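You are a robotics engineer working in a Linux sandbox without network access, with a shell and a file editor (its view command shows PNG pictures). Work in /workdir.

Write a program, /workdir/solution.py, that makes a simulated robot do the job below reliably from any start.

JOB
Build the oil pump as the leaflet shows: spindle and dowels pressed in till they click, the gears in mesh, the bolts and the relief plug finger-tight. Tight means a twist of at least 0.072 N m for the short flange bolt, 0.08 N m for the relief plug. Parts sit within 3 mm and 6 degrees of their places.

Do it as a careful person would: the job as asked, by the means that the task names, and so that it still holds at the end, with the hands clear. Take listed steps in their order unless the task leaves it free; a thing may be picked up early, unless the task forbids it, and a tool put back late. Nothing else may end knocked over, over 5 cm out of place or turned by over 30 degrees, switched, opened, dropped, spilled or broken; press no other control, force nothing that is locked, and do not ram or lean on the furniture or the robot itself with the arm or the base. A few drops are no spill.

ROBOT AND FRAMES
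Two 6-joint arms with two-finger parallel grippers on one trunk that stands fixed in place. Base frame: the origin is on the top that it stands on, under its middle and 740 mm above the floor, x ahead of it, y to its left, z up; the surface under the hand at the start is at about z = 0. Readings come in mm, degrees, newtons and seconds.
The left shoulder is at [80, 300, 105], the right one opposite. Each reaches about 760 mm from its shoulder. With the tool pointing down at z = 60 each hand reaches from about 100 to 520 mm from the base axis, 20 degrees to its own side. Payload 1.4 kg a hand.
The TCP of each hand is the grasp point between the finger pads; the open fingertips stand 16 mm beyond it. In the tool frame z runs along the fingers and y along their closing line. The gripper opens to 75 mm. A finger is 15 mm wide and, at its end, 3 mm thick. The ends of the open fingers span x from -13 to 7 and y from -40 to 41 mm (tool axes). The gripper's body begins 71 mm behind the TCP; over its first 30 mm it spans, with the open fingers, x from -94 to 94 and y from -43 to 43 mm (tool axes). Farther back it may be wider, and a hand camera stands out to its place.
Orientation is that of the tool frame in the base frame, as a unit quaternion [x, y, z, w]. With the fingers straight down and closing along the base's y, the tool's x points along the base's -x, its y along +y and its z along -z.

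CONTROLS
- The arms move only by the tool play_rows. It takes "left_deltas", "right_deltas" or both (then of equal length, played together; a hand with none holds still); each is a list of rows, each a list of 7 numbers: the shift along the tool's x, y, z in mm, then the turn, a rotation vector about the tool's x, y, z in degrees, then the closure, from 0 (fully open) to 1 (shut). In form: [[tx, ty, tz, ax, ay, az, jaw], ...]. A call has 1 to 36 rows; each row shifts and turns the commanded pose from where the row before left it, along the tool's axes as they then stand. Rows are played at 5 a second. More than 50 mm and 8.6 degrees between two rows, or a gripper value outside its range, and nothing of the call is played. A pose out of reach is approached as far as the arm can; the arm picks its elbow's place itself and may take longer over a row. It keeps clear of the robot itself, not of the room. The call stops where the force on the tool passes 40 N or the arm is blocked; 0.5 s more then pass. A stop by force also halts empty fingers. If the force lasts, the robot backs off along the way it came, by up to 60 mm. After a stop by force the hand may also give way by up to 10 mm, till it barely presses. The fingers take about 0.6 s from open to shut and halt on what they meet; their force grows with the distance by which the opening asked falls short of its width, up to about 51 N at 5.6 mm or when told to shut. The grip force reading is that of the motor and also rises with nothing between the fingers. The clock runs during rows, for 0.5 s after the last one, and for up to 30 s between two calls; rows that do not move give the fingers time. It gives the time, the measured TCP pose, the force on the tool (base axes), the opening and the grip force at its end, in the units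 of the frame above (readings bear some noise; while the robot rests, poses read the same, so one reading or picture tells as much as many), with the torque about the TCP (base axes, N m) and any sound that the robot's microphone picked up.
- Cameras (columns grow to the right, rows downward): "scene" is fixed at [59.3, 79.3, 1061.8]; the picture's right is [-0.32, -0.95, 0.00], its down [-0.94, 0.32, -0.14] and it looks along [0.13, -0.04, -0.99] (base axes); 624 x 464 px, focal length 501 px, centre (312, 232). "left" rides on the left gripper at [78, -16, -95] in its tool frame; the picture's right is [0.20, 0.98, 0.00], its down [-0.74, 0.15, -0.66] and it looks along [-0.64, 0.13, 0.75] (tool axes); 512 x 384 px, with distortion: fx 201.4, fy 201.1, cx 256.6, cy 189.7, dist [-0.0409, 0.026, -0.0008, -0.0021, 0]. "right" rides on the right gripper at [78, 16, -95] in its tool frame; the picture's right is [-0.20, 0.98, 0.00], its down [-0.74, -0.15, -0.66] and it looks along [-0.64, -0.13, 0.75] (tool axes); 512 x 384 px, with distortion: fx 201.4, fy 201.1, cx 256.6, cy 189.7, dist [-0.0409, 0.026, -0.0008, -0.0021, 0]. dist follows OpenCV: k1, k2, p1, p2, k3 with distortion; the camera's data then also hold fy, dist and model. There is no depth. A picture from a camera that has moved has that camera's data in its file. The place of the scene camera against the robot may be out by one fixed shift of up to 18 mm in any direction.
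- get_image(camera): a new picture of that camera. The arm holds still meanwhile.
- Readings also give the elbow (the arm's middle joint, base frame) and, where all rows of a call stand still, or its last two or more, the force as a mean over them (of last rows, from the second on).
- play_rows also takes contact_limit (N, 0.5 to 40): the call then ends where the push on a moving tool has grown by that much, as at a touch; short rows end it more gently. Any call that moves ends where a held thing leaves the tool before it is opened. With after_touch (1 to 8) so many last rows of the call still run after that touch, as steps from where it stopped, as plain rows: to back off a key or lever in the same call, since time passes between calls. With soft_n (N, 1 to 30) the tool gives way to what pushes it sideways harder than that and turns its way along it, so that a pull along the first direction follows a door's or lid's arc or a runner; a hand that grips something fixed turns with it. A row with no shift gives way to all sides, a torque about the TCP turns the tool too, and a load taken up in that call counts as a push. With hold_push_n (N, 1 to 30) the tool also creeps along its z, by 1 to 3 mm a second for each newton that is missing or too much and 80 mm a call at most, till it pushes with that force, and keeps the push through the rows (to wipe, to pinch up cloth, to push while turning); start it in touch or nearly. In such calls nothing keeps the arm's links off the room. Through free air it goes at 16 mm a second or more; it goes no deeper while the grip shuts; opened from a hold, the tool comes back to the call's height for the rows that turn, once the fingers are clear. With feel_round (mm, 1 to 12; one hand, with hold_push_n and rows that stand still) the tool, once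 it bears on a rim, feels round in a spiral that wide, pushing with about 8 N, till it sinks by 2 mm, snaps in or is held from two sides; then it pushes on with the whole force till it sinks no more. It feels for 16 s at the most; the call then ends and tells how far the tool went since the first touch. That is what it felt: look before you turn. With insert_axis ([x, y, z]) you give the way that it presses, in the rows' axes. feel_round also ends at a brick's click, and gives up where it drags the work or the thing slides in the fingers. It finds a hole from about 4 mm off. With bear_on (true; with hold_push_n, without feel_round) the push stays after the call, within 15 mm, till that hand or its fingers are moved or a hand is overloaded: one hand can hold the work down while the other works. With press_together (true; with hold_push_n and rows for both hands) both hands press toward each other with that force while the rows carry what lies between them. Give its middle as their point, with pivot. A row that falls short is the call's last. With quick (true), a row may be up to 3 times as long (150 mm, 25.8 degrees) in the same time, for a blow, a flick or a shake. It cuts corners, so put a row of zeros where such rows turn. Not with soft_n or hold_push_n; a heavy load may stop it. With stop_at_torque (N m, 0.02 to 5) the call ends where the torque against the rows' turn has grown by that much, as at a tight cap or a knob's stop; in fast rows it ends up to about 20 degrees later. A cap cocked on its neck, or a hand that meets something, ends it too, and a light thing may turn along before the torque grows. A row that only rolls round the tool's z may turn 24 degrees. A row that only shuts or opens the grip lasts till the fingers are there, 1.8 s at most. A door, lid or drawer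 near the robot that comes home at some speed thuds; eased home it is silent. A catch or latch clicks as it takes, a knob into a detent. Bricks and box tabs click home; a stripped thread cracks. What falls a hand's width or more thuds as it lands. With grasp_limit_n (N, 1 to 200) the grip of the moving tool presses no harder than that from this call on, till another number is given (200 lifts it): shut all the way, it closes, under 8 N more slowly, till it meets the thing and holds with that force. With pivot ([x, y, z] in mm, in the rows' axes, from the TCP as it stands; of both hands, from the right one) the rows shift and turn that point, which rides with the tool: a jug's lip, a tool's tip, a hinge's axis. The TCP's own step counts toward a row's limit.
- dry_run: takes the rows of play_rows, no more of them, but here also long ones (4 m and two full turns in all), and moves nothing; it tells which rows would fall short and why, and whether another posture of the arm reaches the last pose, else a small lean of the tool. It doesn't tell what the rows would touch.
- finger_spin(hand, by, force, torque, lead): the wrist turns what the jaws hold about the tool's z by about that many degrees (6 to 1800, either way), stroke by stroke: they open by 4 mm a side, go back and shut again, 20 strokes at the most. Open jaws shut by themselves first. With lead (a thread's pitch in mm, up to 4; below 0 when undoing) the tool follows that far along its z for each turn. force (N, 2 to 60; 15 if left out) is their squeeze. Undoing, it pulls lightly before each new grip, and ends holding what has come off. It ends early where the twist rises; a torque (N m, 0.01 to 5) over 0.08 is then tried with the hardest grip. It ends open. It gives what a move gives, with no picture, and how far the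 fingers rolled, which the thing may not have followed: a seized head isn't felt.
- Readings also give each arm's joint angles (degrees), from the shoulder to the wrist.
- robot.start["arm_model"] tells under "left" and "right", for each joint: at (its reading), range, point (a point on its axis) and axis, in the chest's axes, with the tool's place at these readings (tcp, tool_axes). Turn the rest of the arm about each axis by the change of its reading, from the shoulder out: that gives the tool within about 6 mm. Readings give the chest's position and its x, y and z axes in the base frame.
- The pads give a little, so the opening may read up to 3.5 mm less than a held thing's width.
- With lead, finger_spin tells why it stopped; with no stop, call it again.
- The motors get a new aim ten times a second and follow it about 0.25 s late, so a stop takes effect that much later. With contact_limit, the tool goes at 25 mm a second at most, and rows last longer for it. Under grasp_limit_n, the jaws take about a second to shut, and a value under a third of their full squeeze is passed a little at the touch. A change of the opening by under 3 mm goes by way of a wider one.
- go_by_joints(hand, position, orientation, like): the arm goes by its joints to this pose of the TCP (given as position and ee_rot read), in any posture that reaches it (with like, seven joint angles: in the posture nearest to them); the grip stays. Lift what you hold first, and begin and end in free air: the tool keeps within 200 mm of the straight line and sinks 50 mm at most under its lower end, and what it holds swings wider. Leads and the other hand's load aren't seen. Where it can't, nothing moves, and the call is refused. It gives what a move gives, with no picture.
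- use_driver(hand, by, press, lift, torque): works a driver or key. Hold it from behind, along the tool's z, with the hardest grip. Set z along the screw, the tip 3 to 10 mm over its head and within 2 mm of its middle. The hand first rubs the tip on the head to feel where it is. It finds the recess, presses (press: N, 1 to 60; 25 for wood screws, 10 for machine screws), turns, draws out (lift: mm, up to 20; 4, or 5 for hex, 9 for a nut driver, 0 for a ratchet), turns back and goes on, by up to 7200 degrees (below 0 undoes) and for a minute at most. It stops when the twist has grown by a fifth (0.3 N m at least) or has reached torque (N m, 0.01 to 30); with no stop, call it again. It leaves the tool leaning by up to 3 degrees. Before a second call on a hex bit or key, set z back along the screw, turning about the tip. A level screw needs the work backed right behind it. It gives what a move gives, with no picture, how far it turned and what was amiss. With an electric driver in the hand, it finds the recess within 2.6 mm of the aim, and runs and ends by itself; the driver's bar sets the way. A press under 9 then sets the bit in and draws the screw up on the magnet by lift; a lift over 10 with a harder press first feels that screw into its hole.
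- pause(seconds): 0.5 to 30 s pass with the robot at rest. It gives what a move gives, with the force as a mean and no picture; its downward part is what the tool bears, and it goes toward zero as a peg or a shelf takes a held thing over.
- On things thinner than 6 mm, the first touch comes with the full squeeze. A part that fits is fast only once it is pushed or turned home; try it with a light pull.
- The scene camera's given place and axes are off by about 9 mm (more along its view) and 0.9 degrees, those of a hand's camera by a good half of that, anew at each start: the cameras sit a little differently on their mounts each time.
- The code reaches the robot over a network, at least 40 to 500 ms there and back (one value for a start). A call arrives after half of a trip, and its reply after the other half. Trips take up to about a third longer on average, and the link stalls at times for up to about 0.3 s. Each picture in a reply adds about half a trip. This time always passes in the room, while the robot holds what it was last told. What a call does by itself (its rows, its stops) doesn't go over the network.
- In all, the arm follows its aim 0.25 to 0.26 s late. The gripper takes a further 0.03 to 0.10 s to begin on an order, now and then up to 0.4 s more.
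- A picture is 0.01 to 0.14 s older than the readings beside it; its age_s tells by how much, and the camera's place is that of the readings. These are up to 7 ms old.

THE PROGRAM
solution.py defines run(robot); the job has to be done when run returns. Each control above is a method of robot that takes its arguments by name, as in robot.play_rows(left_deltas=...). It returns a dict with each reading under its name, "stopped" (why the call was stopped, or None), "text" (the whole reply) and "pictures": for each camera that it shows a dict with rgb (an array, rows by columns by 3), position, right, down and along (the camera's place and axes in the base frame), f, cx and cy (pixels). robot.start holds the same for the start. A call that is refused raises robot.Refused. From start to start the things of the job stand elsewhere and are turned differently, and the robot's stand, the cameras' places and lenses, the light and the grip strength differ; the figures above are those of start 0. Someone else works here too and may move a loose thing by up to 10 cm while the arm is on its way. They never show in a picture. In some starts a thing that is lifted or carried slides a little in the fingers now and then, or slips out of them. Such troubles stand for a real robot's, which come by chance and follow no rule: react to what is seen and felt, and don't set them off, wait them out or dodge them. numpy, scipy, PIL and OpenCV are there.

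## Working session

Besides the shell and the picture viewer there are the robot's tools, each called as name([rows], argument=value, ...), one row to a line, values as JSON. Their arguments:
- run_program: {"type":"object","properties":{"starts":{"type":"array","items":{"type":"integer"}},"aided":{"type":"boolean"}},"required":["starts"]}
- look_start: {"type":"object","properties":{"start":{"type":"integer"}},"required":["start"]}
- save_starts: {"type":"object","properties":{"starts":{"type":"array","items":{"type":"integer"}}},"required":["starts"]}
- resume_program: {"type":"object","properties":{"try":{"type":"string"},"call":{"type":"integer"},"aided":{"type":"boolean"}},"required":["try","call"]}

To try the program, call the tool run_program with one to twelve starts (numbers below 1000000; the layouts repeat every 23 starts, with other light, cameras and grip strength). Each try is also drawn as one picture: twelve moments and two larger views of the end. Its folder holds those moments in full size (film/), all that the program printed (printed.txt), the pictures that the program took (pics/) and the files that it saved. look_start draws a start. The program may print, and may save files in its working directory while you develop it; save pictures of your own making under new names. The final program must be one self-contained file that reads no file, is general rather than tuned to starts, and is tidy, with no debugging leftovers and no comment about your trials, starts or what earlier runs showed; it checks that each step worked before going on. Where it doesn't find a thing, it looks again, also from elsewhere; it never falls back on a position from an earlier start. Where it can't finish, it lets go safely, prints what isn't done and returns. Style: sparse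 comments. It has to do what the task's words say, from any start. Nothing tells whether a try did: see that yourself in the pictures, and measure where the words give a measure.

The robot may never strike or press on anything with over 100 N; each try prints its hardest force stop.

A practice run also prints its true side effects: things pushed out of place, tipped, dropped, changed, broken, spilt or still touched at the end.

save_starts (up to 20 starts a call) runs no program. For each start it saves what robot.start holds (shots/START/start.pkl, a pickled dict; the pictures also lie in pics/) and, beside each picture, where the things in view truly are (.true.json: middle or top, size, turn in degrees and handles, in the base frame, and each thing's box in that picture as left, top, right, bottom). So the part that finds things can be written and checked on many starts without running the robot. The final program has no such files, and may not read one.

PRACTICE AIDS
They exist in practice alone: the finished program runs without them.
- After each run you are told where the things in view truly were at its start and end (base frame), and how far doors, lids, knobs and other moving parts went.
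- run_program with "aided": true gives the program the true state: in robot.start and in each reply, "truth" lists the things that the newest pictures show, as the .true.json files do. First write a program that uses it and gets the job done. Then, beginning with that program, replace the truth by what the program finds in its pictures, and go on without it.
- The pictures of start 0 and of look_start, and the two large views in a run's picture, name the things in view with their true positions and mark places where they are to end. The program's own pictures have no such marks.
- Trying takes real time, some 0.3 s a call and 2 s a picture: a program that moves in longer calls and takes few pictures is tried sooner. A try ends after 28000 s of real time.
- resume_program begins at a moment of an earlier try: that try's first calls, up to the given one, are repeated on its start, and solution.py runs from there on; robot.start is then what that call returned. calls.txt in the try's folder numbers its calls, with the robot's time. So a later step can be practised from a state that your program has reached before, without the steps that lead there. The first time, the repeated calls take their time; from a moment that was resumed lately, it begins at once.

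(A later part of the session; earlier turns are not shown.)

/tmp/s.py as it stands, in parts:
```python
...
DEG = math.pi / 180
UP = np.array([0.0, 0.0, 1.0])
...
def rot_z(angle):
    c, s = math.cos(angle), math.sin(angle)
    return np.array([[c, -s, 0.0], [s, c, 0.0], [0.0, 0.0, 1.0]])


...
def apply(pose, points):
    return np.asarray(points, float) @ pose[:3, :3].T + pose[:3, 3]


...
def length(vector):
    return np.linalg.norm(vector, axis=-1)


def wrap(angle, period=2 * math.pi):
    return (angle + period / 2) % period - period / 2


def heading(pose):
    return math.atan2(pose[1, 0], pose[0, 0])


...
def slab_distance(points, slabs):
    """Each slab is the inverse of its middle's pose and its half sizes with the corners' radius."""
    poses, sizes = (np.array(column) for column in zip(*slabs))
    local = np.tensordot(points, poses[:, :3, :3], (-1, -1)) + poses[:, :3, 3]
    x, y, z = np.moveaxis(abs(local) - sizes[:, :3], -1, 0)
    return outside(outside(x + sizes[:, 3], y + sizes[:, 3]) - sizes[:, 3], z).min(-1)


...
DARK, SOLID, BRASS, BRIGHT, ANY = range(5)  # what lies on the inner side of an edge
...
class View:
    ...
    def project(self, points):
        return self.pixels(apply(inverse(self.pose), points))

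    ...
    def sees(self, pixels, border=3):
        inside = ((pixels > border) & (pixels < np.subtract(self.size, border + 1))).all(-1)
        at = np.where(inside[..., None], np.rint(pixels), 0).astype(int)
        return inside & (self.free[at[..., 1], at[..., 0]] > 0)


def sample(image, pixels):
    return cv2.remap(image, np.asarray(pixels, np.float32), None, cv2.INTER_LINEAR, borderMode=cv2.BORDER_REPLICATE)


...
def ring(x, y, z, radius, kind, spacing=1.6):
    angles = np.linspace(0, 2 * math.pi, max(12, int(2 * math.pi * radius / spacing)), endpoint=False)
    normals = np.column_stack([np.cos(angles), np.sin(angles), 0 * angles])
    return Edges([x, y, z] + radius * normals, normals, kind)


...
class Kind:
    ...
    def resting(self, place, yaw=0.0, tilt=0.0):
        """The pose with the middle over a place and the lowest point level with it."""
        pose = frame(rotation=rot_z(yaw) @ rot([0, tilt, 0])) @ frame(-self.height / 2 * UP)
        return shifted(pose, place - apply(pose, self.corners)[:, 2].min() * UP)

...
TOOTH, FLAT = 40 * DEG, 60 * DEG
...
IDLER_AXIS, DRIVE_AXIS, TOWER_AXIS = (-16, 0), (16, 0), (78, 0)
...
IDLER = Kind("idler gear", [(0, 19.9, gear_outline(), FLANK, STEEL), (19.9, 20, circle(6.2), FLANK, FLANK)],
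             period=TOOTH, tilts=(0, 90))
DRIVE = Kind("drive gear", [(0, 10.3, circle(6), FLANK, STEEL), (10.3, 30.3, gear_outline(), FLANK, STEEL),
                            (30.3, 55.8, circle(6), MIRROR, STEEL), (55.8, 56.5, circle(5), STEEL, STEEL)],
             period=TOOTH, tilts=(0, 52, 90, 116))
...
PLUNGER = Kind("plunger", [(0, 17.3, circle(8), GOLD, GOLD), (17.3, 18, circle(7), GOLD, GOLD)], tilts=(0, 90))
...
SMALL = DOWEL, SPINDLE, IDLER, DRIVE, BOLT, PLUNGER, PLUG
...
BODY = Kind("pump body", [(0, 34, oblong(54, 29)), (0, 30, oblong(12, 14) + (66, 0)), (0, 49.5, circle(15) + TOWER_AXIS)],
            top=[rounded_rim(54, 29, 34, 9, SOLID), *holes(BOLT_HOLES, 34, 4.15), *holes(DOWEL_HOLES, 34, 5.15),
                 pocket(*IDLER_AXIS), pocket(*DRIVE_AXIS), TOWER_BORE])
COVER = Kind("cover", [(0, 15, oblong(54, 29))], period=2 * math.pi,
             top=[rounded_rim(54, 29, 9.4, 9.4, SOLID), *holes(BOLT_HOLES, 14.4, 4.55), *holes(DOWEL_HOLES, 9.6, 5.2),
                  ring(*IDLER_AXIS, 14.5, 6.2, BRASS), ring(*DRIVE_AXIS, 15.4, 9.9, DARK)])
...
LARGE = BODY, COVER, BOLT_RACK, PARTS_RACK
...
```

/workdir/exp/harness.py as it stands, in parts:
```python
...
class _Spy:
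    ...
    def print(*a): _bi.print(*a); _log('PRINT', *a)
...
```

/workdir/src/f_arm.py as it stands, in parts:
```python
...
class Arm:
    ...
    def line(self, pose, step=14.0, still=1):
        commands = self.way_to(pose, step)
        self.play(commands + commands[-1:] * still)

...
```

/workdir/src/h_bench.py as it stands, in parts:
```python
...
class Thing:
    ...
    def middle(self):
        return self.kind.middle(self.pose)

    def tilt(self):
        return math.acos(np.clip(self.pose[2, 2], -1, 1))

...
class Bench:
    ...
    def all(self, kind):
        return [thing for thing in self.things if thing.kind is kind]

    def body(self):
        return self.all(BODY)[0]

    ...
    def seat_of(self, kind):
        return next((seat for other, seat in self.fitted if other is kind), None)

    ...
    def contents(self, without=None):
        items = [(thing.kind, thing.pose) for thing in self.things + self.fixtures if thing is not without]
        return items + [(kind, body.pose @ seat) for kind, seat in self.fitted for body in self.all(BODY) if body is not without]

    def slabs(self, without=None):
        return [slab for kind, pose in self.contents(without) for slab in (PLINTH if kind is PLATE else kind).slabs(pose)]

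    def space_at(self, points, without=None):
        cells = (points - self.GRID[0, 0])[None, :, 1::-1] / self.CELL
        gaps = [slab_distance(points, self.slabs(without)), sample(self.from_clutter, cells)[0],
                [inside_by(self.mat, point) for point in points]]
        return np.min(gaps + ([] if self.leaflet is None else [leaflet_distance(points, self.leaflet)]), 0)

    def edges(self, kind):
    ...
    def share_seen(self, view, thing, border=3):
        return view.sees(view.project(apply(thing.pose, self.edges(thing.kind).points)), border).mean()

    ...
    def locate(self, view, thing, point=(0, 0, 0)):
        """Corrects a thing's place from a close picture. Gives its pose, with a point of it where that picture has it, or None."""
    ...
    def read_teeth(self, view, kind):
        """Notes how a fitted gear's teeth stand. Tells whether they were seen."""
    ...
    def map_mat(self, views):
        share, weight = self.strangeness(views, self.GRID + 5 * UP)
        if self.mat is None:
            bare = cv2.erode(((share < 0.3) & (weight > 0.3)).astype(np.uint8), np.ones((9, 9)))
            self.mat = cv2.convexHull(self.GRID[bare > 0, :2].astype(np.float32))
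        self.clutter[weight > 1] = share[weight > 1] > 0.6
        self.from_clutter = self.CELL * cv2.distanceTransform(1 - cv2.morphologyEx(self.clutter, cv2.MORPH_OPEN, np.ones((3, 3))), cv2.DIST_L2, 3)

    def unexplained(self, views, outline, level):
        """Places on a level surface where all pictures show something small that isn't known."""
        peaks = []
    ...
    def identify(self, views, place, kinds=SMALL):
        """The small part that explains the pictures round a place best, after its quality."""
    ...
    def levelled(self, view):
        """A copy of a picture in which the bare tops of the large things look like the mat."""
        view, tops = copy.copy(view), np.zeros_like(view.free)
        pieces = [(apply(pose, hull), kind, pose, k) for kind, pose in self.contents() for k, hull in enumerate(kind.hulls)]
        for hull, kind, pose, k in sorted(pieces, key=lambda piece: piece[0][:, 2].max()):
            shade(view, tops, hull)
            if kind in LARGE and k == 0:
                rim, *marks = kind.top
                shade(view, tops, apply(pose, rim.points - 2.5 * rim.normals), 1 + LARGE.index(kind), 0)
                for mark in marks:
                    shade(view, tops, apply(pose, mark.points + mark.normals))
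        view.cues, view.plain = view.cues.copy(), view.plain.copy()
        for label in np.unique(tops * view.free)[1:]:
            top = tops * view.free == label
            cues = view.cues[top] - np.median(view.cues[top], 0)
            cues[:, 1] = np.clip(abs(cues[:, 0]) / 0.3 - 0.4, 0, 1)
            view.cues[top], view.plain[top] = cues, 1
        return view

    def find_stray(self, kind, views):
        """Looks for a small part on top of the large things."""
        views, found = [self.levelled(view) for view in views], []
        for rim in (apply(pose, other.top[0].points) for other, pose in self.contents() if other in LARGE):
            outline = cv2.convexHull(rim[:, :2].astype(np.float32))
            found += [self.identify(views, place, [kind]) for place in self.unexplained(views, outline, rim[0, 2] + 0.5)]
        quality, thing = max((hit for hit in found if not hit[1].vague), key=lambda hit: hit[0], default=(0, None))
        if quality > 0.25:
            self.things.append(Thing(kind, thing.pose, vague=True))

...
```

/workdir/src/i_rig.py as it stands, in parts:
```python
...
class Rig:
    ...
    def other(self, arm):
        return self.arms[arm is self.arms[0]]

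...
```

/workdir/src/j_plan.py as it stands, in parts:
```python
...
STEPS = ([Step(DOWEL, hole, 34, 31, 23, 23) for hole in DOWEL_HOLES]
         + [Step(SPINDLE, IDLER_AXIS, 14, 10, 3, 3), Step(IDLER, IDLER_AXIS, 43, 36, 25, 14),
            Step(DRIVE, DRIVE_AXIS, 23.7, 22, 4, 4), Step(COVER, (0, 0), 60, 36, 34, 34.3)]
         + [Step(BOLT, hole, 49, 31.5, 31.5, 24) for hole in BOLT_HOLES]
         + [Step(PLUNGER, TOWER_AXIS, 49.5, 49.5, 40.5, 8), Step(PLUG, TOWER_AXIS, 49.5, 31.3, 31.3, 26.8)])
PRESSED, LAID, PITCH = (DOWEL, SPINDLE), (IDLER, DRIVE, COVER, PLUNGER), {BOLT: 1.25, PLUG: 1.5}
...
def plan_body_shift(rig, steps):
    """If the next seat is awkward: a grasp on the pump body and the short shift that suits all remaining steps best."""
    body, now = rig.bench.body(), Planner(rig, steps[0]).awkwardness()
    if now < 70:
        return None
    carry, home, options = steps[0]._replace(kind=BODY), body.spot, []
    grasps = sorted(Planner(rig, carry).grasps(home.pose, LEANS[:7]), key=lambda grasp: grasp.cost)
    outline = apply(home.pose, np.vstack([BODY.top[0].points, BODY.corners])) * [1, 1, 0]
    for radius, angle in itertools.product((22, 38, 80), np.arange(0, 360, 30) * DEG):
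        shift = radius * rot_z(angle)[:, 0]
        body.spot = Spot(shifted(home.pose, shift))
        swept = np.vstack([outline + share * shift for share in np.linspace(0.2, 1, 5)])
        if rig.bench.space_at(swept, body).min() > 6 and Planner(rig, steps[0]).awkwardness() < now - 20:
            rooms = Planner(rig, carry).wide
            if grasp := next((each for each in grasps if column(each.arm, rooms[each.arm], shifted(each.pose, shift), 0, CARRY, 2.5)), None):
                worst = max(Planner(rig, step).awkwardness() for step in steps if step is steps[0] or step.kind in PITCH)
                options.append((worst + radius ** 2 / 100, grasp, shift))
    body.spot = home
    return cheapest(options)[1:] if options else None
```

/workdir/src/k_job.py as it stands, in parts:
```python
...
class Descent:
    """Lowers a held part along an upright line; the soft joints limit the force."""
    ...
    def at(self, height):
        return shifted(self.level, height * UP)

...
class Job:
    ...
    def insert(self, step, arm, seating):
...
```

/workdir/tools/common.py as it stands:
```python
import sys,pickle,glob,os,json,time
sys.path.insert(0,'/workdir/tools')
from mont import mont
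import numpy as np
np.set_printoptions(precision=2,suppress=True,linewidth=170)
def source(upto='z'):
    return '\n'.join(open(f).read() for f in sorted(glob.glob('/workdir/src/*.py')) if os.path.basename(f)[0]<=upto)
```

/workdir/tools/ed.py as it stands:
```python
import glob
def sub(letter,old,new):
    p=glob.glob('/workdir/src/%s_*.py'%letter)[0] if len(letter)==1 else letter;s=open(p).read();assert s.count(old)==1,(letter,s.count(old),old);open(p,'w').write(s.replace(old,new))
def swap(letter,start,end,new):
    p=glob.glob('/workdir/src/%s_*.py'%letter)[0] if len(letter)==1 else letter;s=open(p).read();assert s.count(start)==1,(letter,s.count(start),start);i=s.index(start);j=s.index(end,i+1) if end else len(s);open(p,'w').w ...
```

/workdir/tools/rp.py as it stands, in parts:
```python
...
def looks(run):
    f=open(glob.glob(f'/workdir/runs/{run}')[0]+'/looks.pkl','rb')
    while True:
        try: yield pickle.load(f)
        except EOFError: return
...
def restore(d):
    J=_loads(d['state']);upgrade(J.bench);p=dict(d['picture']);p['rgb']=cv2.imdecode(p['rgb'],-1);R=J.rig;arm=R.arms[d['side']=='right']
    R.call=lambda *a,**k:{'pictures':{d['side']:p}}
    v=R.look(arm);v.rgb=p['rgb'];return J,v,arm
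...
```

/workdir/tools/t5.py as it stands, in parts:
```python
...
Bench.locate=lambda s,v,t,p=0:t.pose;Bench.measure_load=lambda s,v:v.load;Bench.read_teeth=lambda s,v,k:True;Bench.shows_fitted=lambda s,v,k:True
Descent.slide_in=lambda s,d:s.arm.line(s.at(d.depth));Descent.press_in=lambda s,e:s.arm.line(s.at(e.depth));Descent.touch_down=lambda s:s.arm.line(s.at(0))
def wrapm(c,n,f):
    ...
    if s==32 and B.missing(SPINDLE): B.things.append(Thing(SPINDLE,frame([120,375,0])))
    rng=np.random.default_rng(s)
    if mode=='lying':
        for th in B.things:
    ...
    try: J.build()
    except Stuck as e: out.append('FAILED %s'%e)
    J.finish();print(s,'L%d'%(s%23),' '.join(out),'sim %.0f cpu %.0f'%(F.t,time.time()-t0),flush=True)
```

View /workdir/v/a.png

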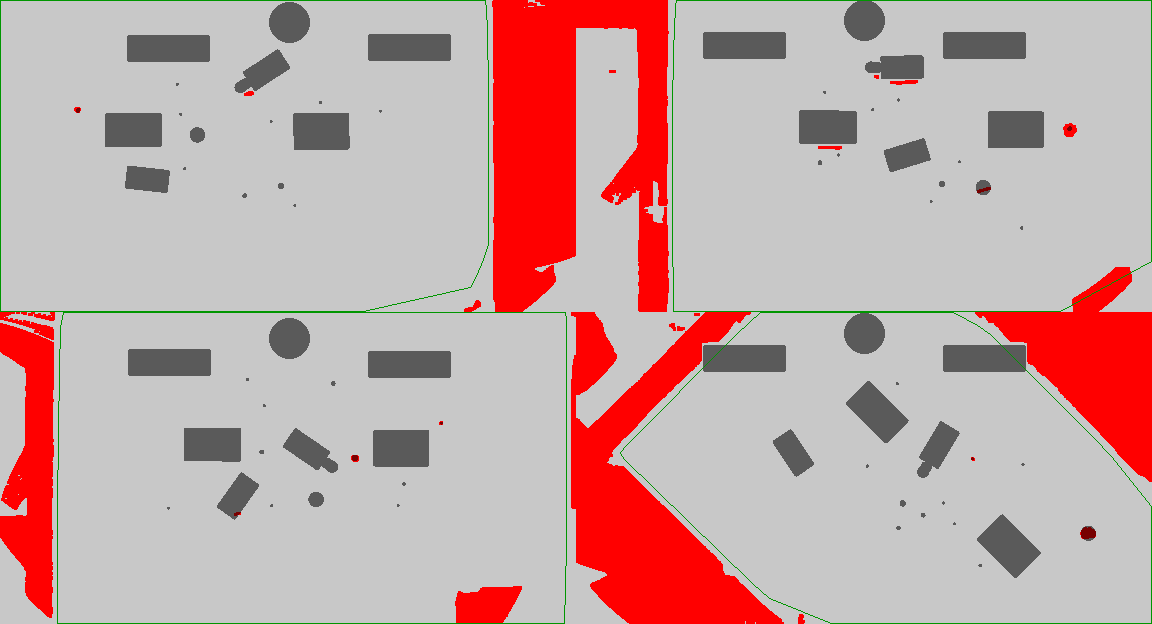

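```bash
cd /workdir/tools && export OMP_NUM_THREADS=1; python3 - <<'E'
from ed import *
sub('h','''        self.clutter[weight > 1] = share[weight > 1] > 0.6
        self.from_clutter = self.CELL * cv2.distanceTransform(1 - cv2.morphologyEx(self.clutter, cv2.MORPH_OPEN, np.ones((3, 3))), cv2.DIST_L2, 3)
''','''        self.clutter[weight > 1] = share[weight > 1] > 0.6
        self.clutter[self.clutter > 0] = slab_distance(self.GRID[self.clutter > 0] + 5 * UP, self.slabs()) > 15
        clear = 1 - cv2.morphologyEx(self.clutter, cv2.MORPH_OPEN, np.ones((3, 3)))
        self.from_clutter = self.CELL * cv2.distanceTransform(clear, cv2.DIST_L2, 3)
''')
sub('j','(22, 38, 80)','(22, 42, 80)')
T='/workdir/tools/t5.py'
sub(T,"    rng=np.random.default_rng(s)\n","    rng=np.random.default_rng(s);B.map_mat([])\n")
sub(T,"    if mode=='lying':","""    if mode=='moved':
        for th in B.things:
            if th.kind in SMALL+(COVER,BODY) and rng.random()<0.6:
                for _ in range(50):
                    new=th.kind.resting(th.middle()*[1,1,0]+rng.uniform(50,100)*rot_z(rng.uniform(0,6.3))[:,0],rng.uniform(0,6.3),rng.choice(th.kind.tilts)*DEG)
                    if B.space_at(apply(new,np.vstack([th.kind.corners]+[e.points for e in th.kind.top]))*[1,1,0],th).min()>2 and th.kind.middle(new)[0]>30: th.spot.pose=new;break
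                out.append('[%s%d]'%(th.kind.name[:3],round(th.tilt()/DEG)))
    if mode=='lying':""")
sub(T,"out.append('FAILED %s'%e)","out.append('FAILED %s %s'%(e,np.round(B.letdowns)))")
E
(timeout 570 ./par t5.py "range(23,46)") | sort -n | cut -c1-330
```

```text
23 L0 s7 s7 dowL0 =8; dowL0 =8; spiL0 =9; idlL0 =-1; driL0 =-1; covR0 =2; c33 c33 bolR0 =33/180; c33 c29 bolL0 =29/180; c32 c30 bolR0 =30/180; c90 c88 bolR0 =88/60; pluL0 =8; c28 c26 relL0 =26/180; sim 800 cpu 37
24 L1 s6 s5 dowR0 =8; dowR0 =8; c13 spiL0 =11; idlL0 =2; driR0 =-1; covR0 =0; c32 c32 bolR0 =32/180; c30 c29 bolR0 =29/180; c37 c36 bolR0 =36/180; c31 c30 bolR0 =29/180; pluR0 =8; c26 c25 relR0 =25/180; sim 741 cpu 39
25 L2 s6 s7 dowL0 =8; FAILED lost [] sim 82 cpu 12
26 L3 s7 s7 dowL0 =8; FAILED lost [] sim 82 cpu 12
27 L4 s6 s8 dowL0 =10; c44 c43 dowL-20 =23; spiR0 =9; idlR0 =-1; c23 c21 driL20 =1; covR0 =0; c29 c29 bolR0 =29/180; c37 c36 bolR0 =36/180; c30 c29 bolR0 =29/180; c35 c34 bolR0 =33/180; pluR0 =8; c35 c35 relR0 =35/180; sim 766 cpu 39
28 L5 s7 s6 dowR0 =8; c15 c14 dowL0 =14; c166 c164 spiR-46 >(149,-120) spiR0 =9; idlL0 =-1; driL0 =0; c102 c100 covR0 >(389,-20) covL0 =0; c35 c34 bolL0 =34/180; c34 c32 bolR0 =32/180; c33 c32 bolR0 =30/180; c39 c36 bolR0 =36/180; pluL0 =8; c26 c25 relL0 =25/180; sim 843 cpu 45
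29 L6 s7 s6 dowL0 =8; c19 c16 dowL0 =10; spiL0 =9; idlL0 =-1; driL0 =0; covR0 =0; c30 c29 bolR0 =29/180; c33 c33 bolR0 =33/180; c31 c30 bolL0 =30/180; c32 c29 bolR0 =29/180; pluR0 =8; c45 c41 relR0 =26/180; sim 769 cpu 37
30 L7 s7 s6 dowR0 =8; c27 c26 dowL0 =26; spiR0 =9; idlR0 =1; driR0 =-1; c100 c100 covR0 >(149,-20) c23 c19 covL0 =16; c32 c31 bolR0 =31/180; c32 c32 bolR0 =32/180; c34 c33 bolR0 =29/180; c47 c46 bolR0 =36/180; pluR0 =9; c47 c47 relR0 =47/180; sim 793 cpu 37
31 L8 s8 s7 dowR0 =8; c16 c14 dowL0 =14; spiR0 =9; c31 c29 idlL0 =29; driL0 =7; covR0 =0; c35 c35 bolR0 =35/180; c29 c29 bolR0 =29/180; c38 c36 bolR0 =36/180; FAILED lost [] sim 584 cpu 25
32 L9 s7 s7 dowL0 =8; dowL0 =8; c26 c23 spiL0 =9; idlL0 =-1; driL0 =-1; covR0 =3; c38 c38 bolL0 =36/180; c29 c29 bolL0 =29/180; c36 c34 bolL0 =32/180; c65 c64 bolL0 =29/180; pluL0 =8; c26 c25 relL0 =25/180; sim 744 cpu 35
33 L10 s7 s8 dowL0 =8; dowL0 =8; spiL0 =9; idlL0 =-1; driL0 =-1; c103 c100 covR0 >(149,79) covL0 =0; c31 c31 bolL0 =31/180; c35 c32 bolR0 =32/180; c83 c79 bolL0 =41/180; c36 c32 bolR0 =31/180; pluL0 =8; c78 c74 relL0 =39/180; sim 828 cpu 32
34 L11 s8 s6 dowL0 =8; dowL0 =8; spiL0 =9; idlL0 =-1; driL0 =-1; c47 c43 covR20 =15; c30 c29 bolL0 =29/180; c35 c34 bolL0 =34/180; c34 c31 bolL0 =29/180; c102 c101 bolR0 >(109,-80) c40 c37 bolL0 =37/180; pluL0 =8; c35 c35 relL0 =35/180; sim 791 cpu 36
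35 L12 s6 s6 dowR0 =8; c12 dowR0 =8; c12 spiR0 =10; idlR0 =1; FAILED lost [] sim 164 cpu 20
36 L13 s7 s7 dowL0 =8; dowL0 =8; spiL0 =9; idlL0 =1; driL0 =-1; covL0 =0; c31 c30 bolL0 =30/180; c30 c29 bolL0 =29/180; c29 c29 bolL0 =29/180; SHIFTr7(19,10) c38 c38 bolL0 =33/180; pluL0 =8; c44 c40 relL0 =29/180; sim 769 cpu 50
37 L14 s7 s6 dowL0 =8; c12 dowL0 =8; spiL0 =9; idlL0 =-1; driL0 =-1; c152 c148 covR12 >(129,-100) covL0 =0; c38 c36 bolL0 =36/180; c47 c44 bolL0 =29/180; c101 c100 bolR0 >(109,-80) c36 c32 bolL0 =32/180; c103 c100 bolR0 >(109,-80) c31 c29 bolL0 =29/180; pluL0 =8; c30 c26 relL0 =25/180; sim 861 cpu 46
38 L15 s6 s7 c35 c31 dowL-10 =11; c41 c41 dowL-30 ROUGH >(109,-79) dowL0 =8; spiL0 =9; idlL0 =1; driL0 =-1; covL0 =0; c35 c35 bolL0 =35/180; c31 c29 bolL0 =29/180; c31 c29 bolL0 =29/180; c102 c100 bolR0 >(109,-80) c33 c30 bolL0 =30/180; pluL0 =8; c101 c100 relR0 >(109,-80) c29 c26 relL0 =26/180; sim 835 cpu 44
39 L16 s7 s7 dowL0 =8; dowL0 =8; c23 c19 spiL0 =10; idlL0 =1; driL0 =-1; c122 c118 covR0 >(209,-160) covL0 =0; c32 c32 bolL0 =32/180; c29 c29 bolL0 =29/180; c29 c29 bolL0 =29/180; c35 c32 bolL0 =32/180; pluL0 =8; c30 c26 relL0 =25/180; sim 766 cpu 29
40 L17 s6 s7 dowL0 =8; c14 dowL0 =9; spiL0 =9; idlL0 =0; driL0 =2; covR0 =1; c35 c34 bolR0 =34/180; c50 c50 bolL0 =50/180; c31 c29 bolR0 =29/180; SHIFTl6(-19,10) c52 c51 bolR0 =51/180; pluL0 =8; c102 c100 relR0 >(109,-80) c49 c45 relL0 =45/180; sim 870 cpu 70
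41 L18 s7 s7 dowL0 =8; dowR0 =8; spiL0 =9; idlL0 =-1; driL0 =0; covR0 =0; c33 c32 bolL0 =32/180; c30 c30 bolL0 =30/180; c31 c29 bolR0 =29/180; c35 c32 bolR0 =32/180; c33 c29 pluL0 =8; c30 c27 relR0 =27/180; sim 816 cpu 29
42 L19 s6 s7 c13 dowL0 =11; dowL0 =8; spiR0 =9; idlR0 =2; driR0 =0; covR0 =0; SHIFTr4(42,0) c35 c35 bolR0 =35/180; c39 c36 bolR0 =36/180; c31 c29 bolR0 =29/180; c43 c39 bolR0 =33/180; pluR0 =8; c36 c36 relR0 =36/180; sim 757 cpu 58
43 L20 s6 s8 dowL0 =8; c33 c33 dowL-10 =23; spiR0 =9; c14 c13 idlL0 =13; c14 c14 driL0 =14; covR0 =0; c33 c33 bolR0 =33/180; c57 c56 bolR0 =56/180; SHIFTr5(-19,10) c40 c39 bolL0 =39/180; c41 c38 bolR0 =38/180; pluR0 =8; c40 c40 relR0 =40/180; sim 817 cpu 60
44 L21 s6 s6 dowL0 =8; c12 dowL0 =8; spiL0 =9; idlL0 =-1; driL0 =-1; c30 c26 covR0 =18; c31 c31 bolL0 =31/180; c39 c38 bolL0 =38/180; c50 c48 bolL0 =39/180; c46 c44 bolL0 =35/180; pluL0 =8; c29 c28 relR0 =28/180; sim 764 cpu 37
45 L22 s5 s6 dowR0 =8; c19 c18 dowL0 =18; spiR0 =9; c24 c21 idlL20 =1; c18 c17 driL-10 =7; covR0 =0; c35 c35 bolR0 =35/180; c30 c29 bolR0 =29/180; c36 c35 bolR0 =35/180; c32 c29 bolR0 =29/180; pluL0 =9; c27 c25 relR0 =25/180; sim 799 cpu 31
```

```bash
cd /workdir/tools && export OMP_NUM_THREADS=1; cat > a24.py <<'E'
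exec(open('/workdir/tools/rp.py').read())
for s in eval(sys.argv[1]):
    run='024_start%d'%s;L=open(f'/workdir/runs/{run}/out.txt').read().split('\n');want={};step=-1;conf=False
    for l in L:
        if l.startswith('=== STEP'): step=int(l.split()[2]);conf=False
        if l.startswith('> confirm'): conf=True
        if ' PIC ' in l:
            n=int(l.split()[0])
            if step==10 and conf and list(want.values()).count('p')<3: want[n]='p'
            if step==5 and not conf and list(want.values()).count('d')<4: want[n]='d'
    out=[];vs=[]
    for d in looks(run):
        if d['n'] in want:
            J,v,arm=restore(d);B=J.bench
            if not B.all(BODY) or B.share_seen(v,B.body())<.3 or B.locate(v,B.body()) is None: continue
            if want[d['n']]=='p':
                px=v.project(apply(B.body().pose,ring(*TOWER_AXIS,51,4,ANY).points));out.append('p%.2f%s'%(np.median(sample(v.cues,px[None])[0,:,0]),'' if v.sees(px).all() else 'hid'));vs.append(v)
            else:
                ok=B.read_teeth(v,DRIVE);out.append('d%d(%.0f)'%(ok,wrap(heading(B.seat_of(DRIVE))+heading(B.seat_of(IDLER)),TOOTH)/DEG))
    if len(vs)>1: t=time.time();B.find_stray(PLUNGER,vs);out.append('stray %s %.0fs'%([x.middle() for x in B.all(PLUNGER)],time.time()-t))
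    print(s,*out,flush=True)
E
timeout 400 ./par a24.py "[3,4,5,6,7,8,9,15,16]"; cat > /tmp/w.py <<'E'
import sys
sys.path.insert(0,'/workdir/tools')
src=open('/workdir/tools/t5.py').read().replace("Descent.slide_in=lambda s,d:s.arm.line(s.at(d.depth));Descent.press_in=lambda s,e:s.arm.line(s.at(e.depth));","""
oh=Descent.height;ot=Descent.tap
def hh(s):
    st=STEPS[J.done];n=getattr(s,'n',0)
    if n>=3 and st.kind in PRESSED: s.arm.rig.snaps+=1
    return max(oh(s),st.entry if n<3 else st.depth)
def tt(s,c): s.n=getattr(s,'n',0)+1;out.append('t%d'%c);ot(s,c)
Descent.height,Descent.tap=hh,tt
""")
exec(src)
E
timeout 100 python3 /tmp/w.py "[24]" | cut -c1-700
```

```text
3 d1(1) p1.01 p1.17hid stray [array([325.37, 247.2 ,  52.2 ])] 4s
5 d1(1) d1(0) p1.06 p1.08 p0.68hid stray [] 4s
7 d1(4) d1(-1) p0.99 p1.16hid stray [array([363.32, -63.82,  52.2 ])] 4s
9 d0(-0) d1(1) p1.05 p0.80hid stray [] 6s
16 d0(-9) d1(-1) p1.01 p1.24 stray [] 3s
4 p1.08 p0.88hid stray [] 3s
6 d1(1) p1.12 p1.03 p0.91 stray [array([ 128.12, -102.32,   52.2 ])] 7s
8 d1(0) p1.09 p0.95 p1.11 stray [] 5s
15 d0(10) d1(0) p1.18 p0.67hid stray [] 2s
24 L1 s6 s5 dowR0 t1 t2 t3 =8; dowR0 t1 t2 t3 =8; c13 spiL0 t1 t2 t3 =11; idlL0 t0 t1 t2 =2; driR0 t0 t1 t2 =-1; covR0 t0 t1 t2 =0; c32 c32 bolR0 t0 t1 t2 =32/180; c30 c29 bolR0 t0 t1 t2 =29/180; c37 c36 bolR0 t0 t1 t2 =36/180; c31 c30 bolR0 t0 t1 t2 =29/180; pluR0 t0 t1 t2 =8; c26 c25 relR0 t0 t1 t2 =25/180; sim 1158 cpu 41
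```

```bash
cd /workdir/tools && export OMP_NUM_THREADS=1; python3 - <<'E'
from ed import *
swap('h','''        for rim in (apply(pose, other.top[0]''','''        quality, thing = max((hit for hit in found''','''        for rim, *marks in ([apply(pose, edges.points) for edges in other.top] for other, pose in self.contents() if other in LARGE):
            places = self.unexplained(views, cv2.convexHull(rim[:, :2].astype(np.float32)), rim[0, 2] + 0.5)
            found += [self.identify(views, place, [kind]) for place in places if all(length(mark.mean(0) - place) > 10 for mark in marks)]
''')
E
timeout 400 ./par a24.py "[3,6,7,8]"; ./mkh "DROPS=0.5" "NOSCREW=1" "BORE=1"; cp -r ../src /tmp/src_026; (nohup sh -c 'timeout 4000 python3 t5.py "[23,24,27,28,29,30,33,34,36,37,38,39,40,41,42,43,44,45]" moved > /tmp/moved.txt 2>&1' > /dev/null 2>&1 &)
```

```text
3 d1(1) p1.01 p1.17hid stray [array([325.41, 247.19,  52.2 ])] 3s
7 d1(4) d1(-1) p0.99 p1.16hid stray [array([363.32, -63.82,  52.2 ])] 3s
6 d1(1) p1.12 p1.03 p0.91 stray [array([ 128.12, -102.32,   52.2 ])] 5s
8 d1(0) p1.09 p0.95 p1.11 stray [] 4s
```

```bash
cd /workdir/tools && export OMP_NUM_THREADS=1; sed -i 's/\[x.middle() for x in B.all(PLUNGER)\]/[apply(inverse(B.body().pose),x.middle()) for x in B.all(PLUNGER)]/' a24.py; timeout 400 python3 a24.py "[3,6,7]"
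```

```text
3 d1(1) p1.01 p1.17hid stray [array([49.4 , -6.53, 52.2 ])] 3s
6 d1(1) p1.12 p1.03 p0.91 stray [array([ 42.42, -12.39,  52.2 ])] 4s
7 d1(4) d1(-1) p0.99 p1.16hid stray [array([42.91, 11.52, 52.2 ])] 2s
```

```bash
cd /workdir/tools && export OMP_NUM_THREADS=1; python3 - <<'E'
from ed import *
swap('h','''        for rim, *marks in ([apply(pose, edges.points)''','''        quality, thing = max((hit for hit in found''','''        for rim in (apply(pose, other.top[0].points) for other, pose in self.contents() if other in LARGE):
            outline = cv2.convexHull(rim[:, :2].astype(np.float32))
            found += [self.identify(views, place, [kind]) for place in self.unexplained(views, outline, rim[0, 2] + 0.5)]
''')
sub('h','''            view.cues[top], view.plain[top] = cues, 1
''','''            view.cues[top], view.plain[top] = cues, 1
        view.cues[view.plain == 0] = 0, 1, 0
''')
E
timeout 400 ./par a24.py "[3,6,7,8]"; ./mkh "DROPS=0.5" "NOSCREW=1" "BORE=1"
```

```text
3 d1(1) p1.01 p1.17hid stray [] 6s
7 d1(4) d1(-1) p0.99 p1.16hid stray [] 4s
6 d1(1) p1.12 p1.03 p0.91 stray [] 8s
8 d1(0) p1.09 p0.95 p1.11 stray [] 6s
```

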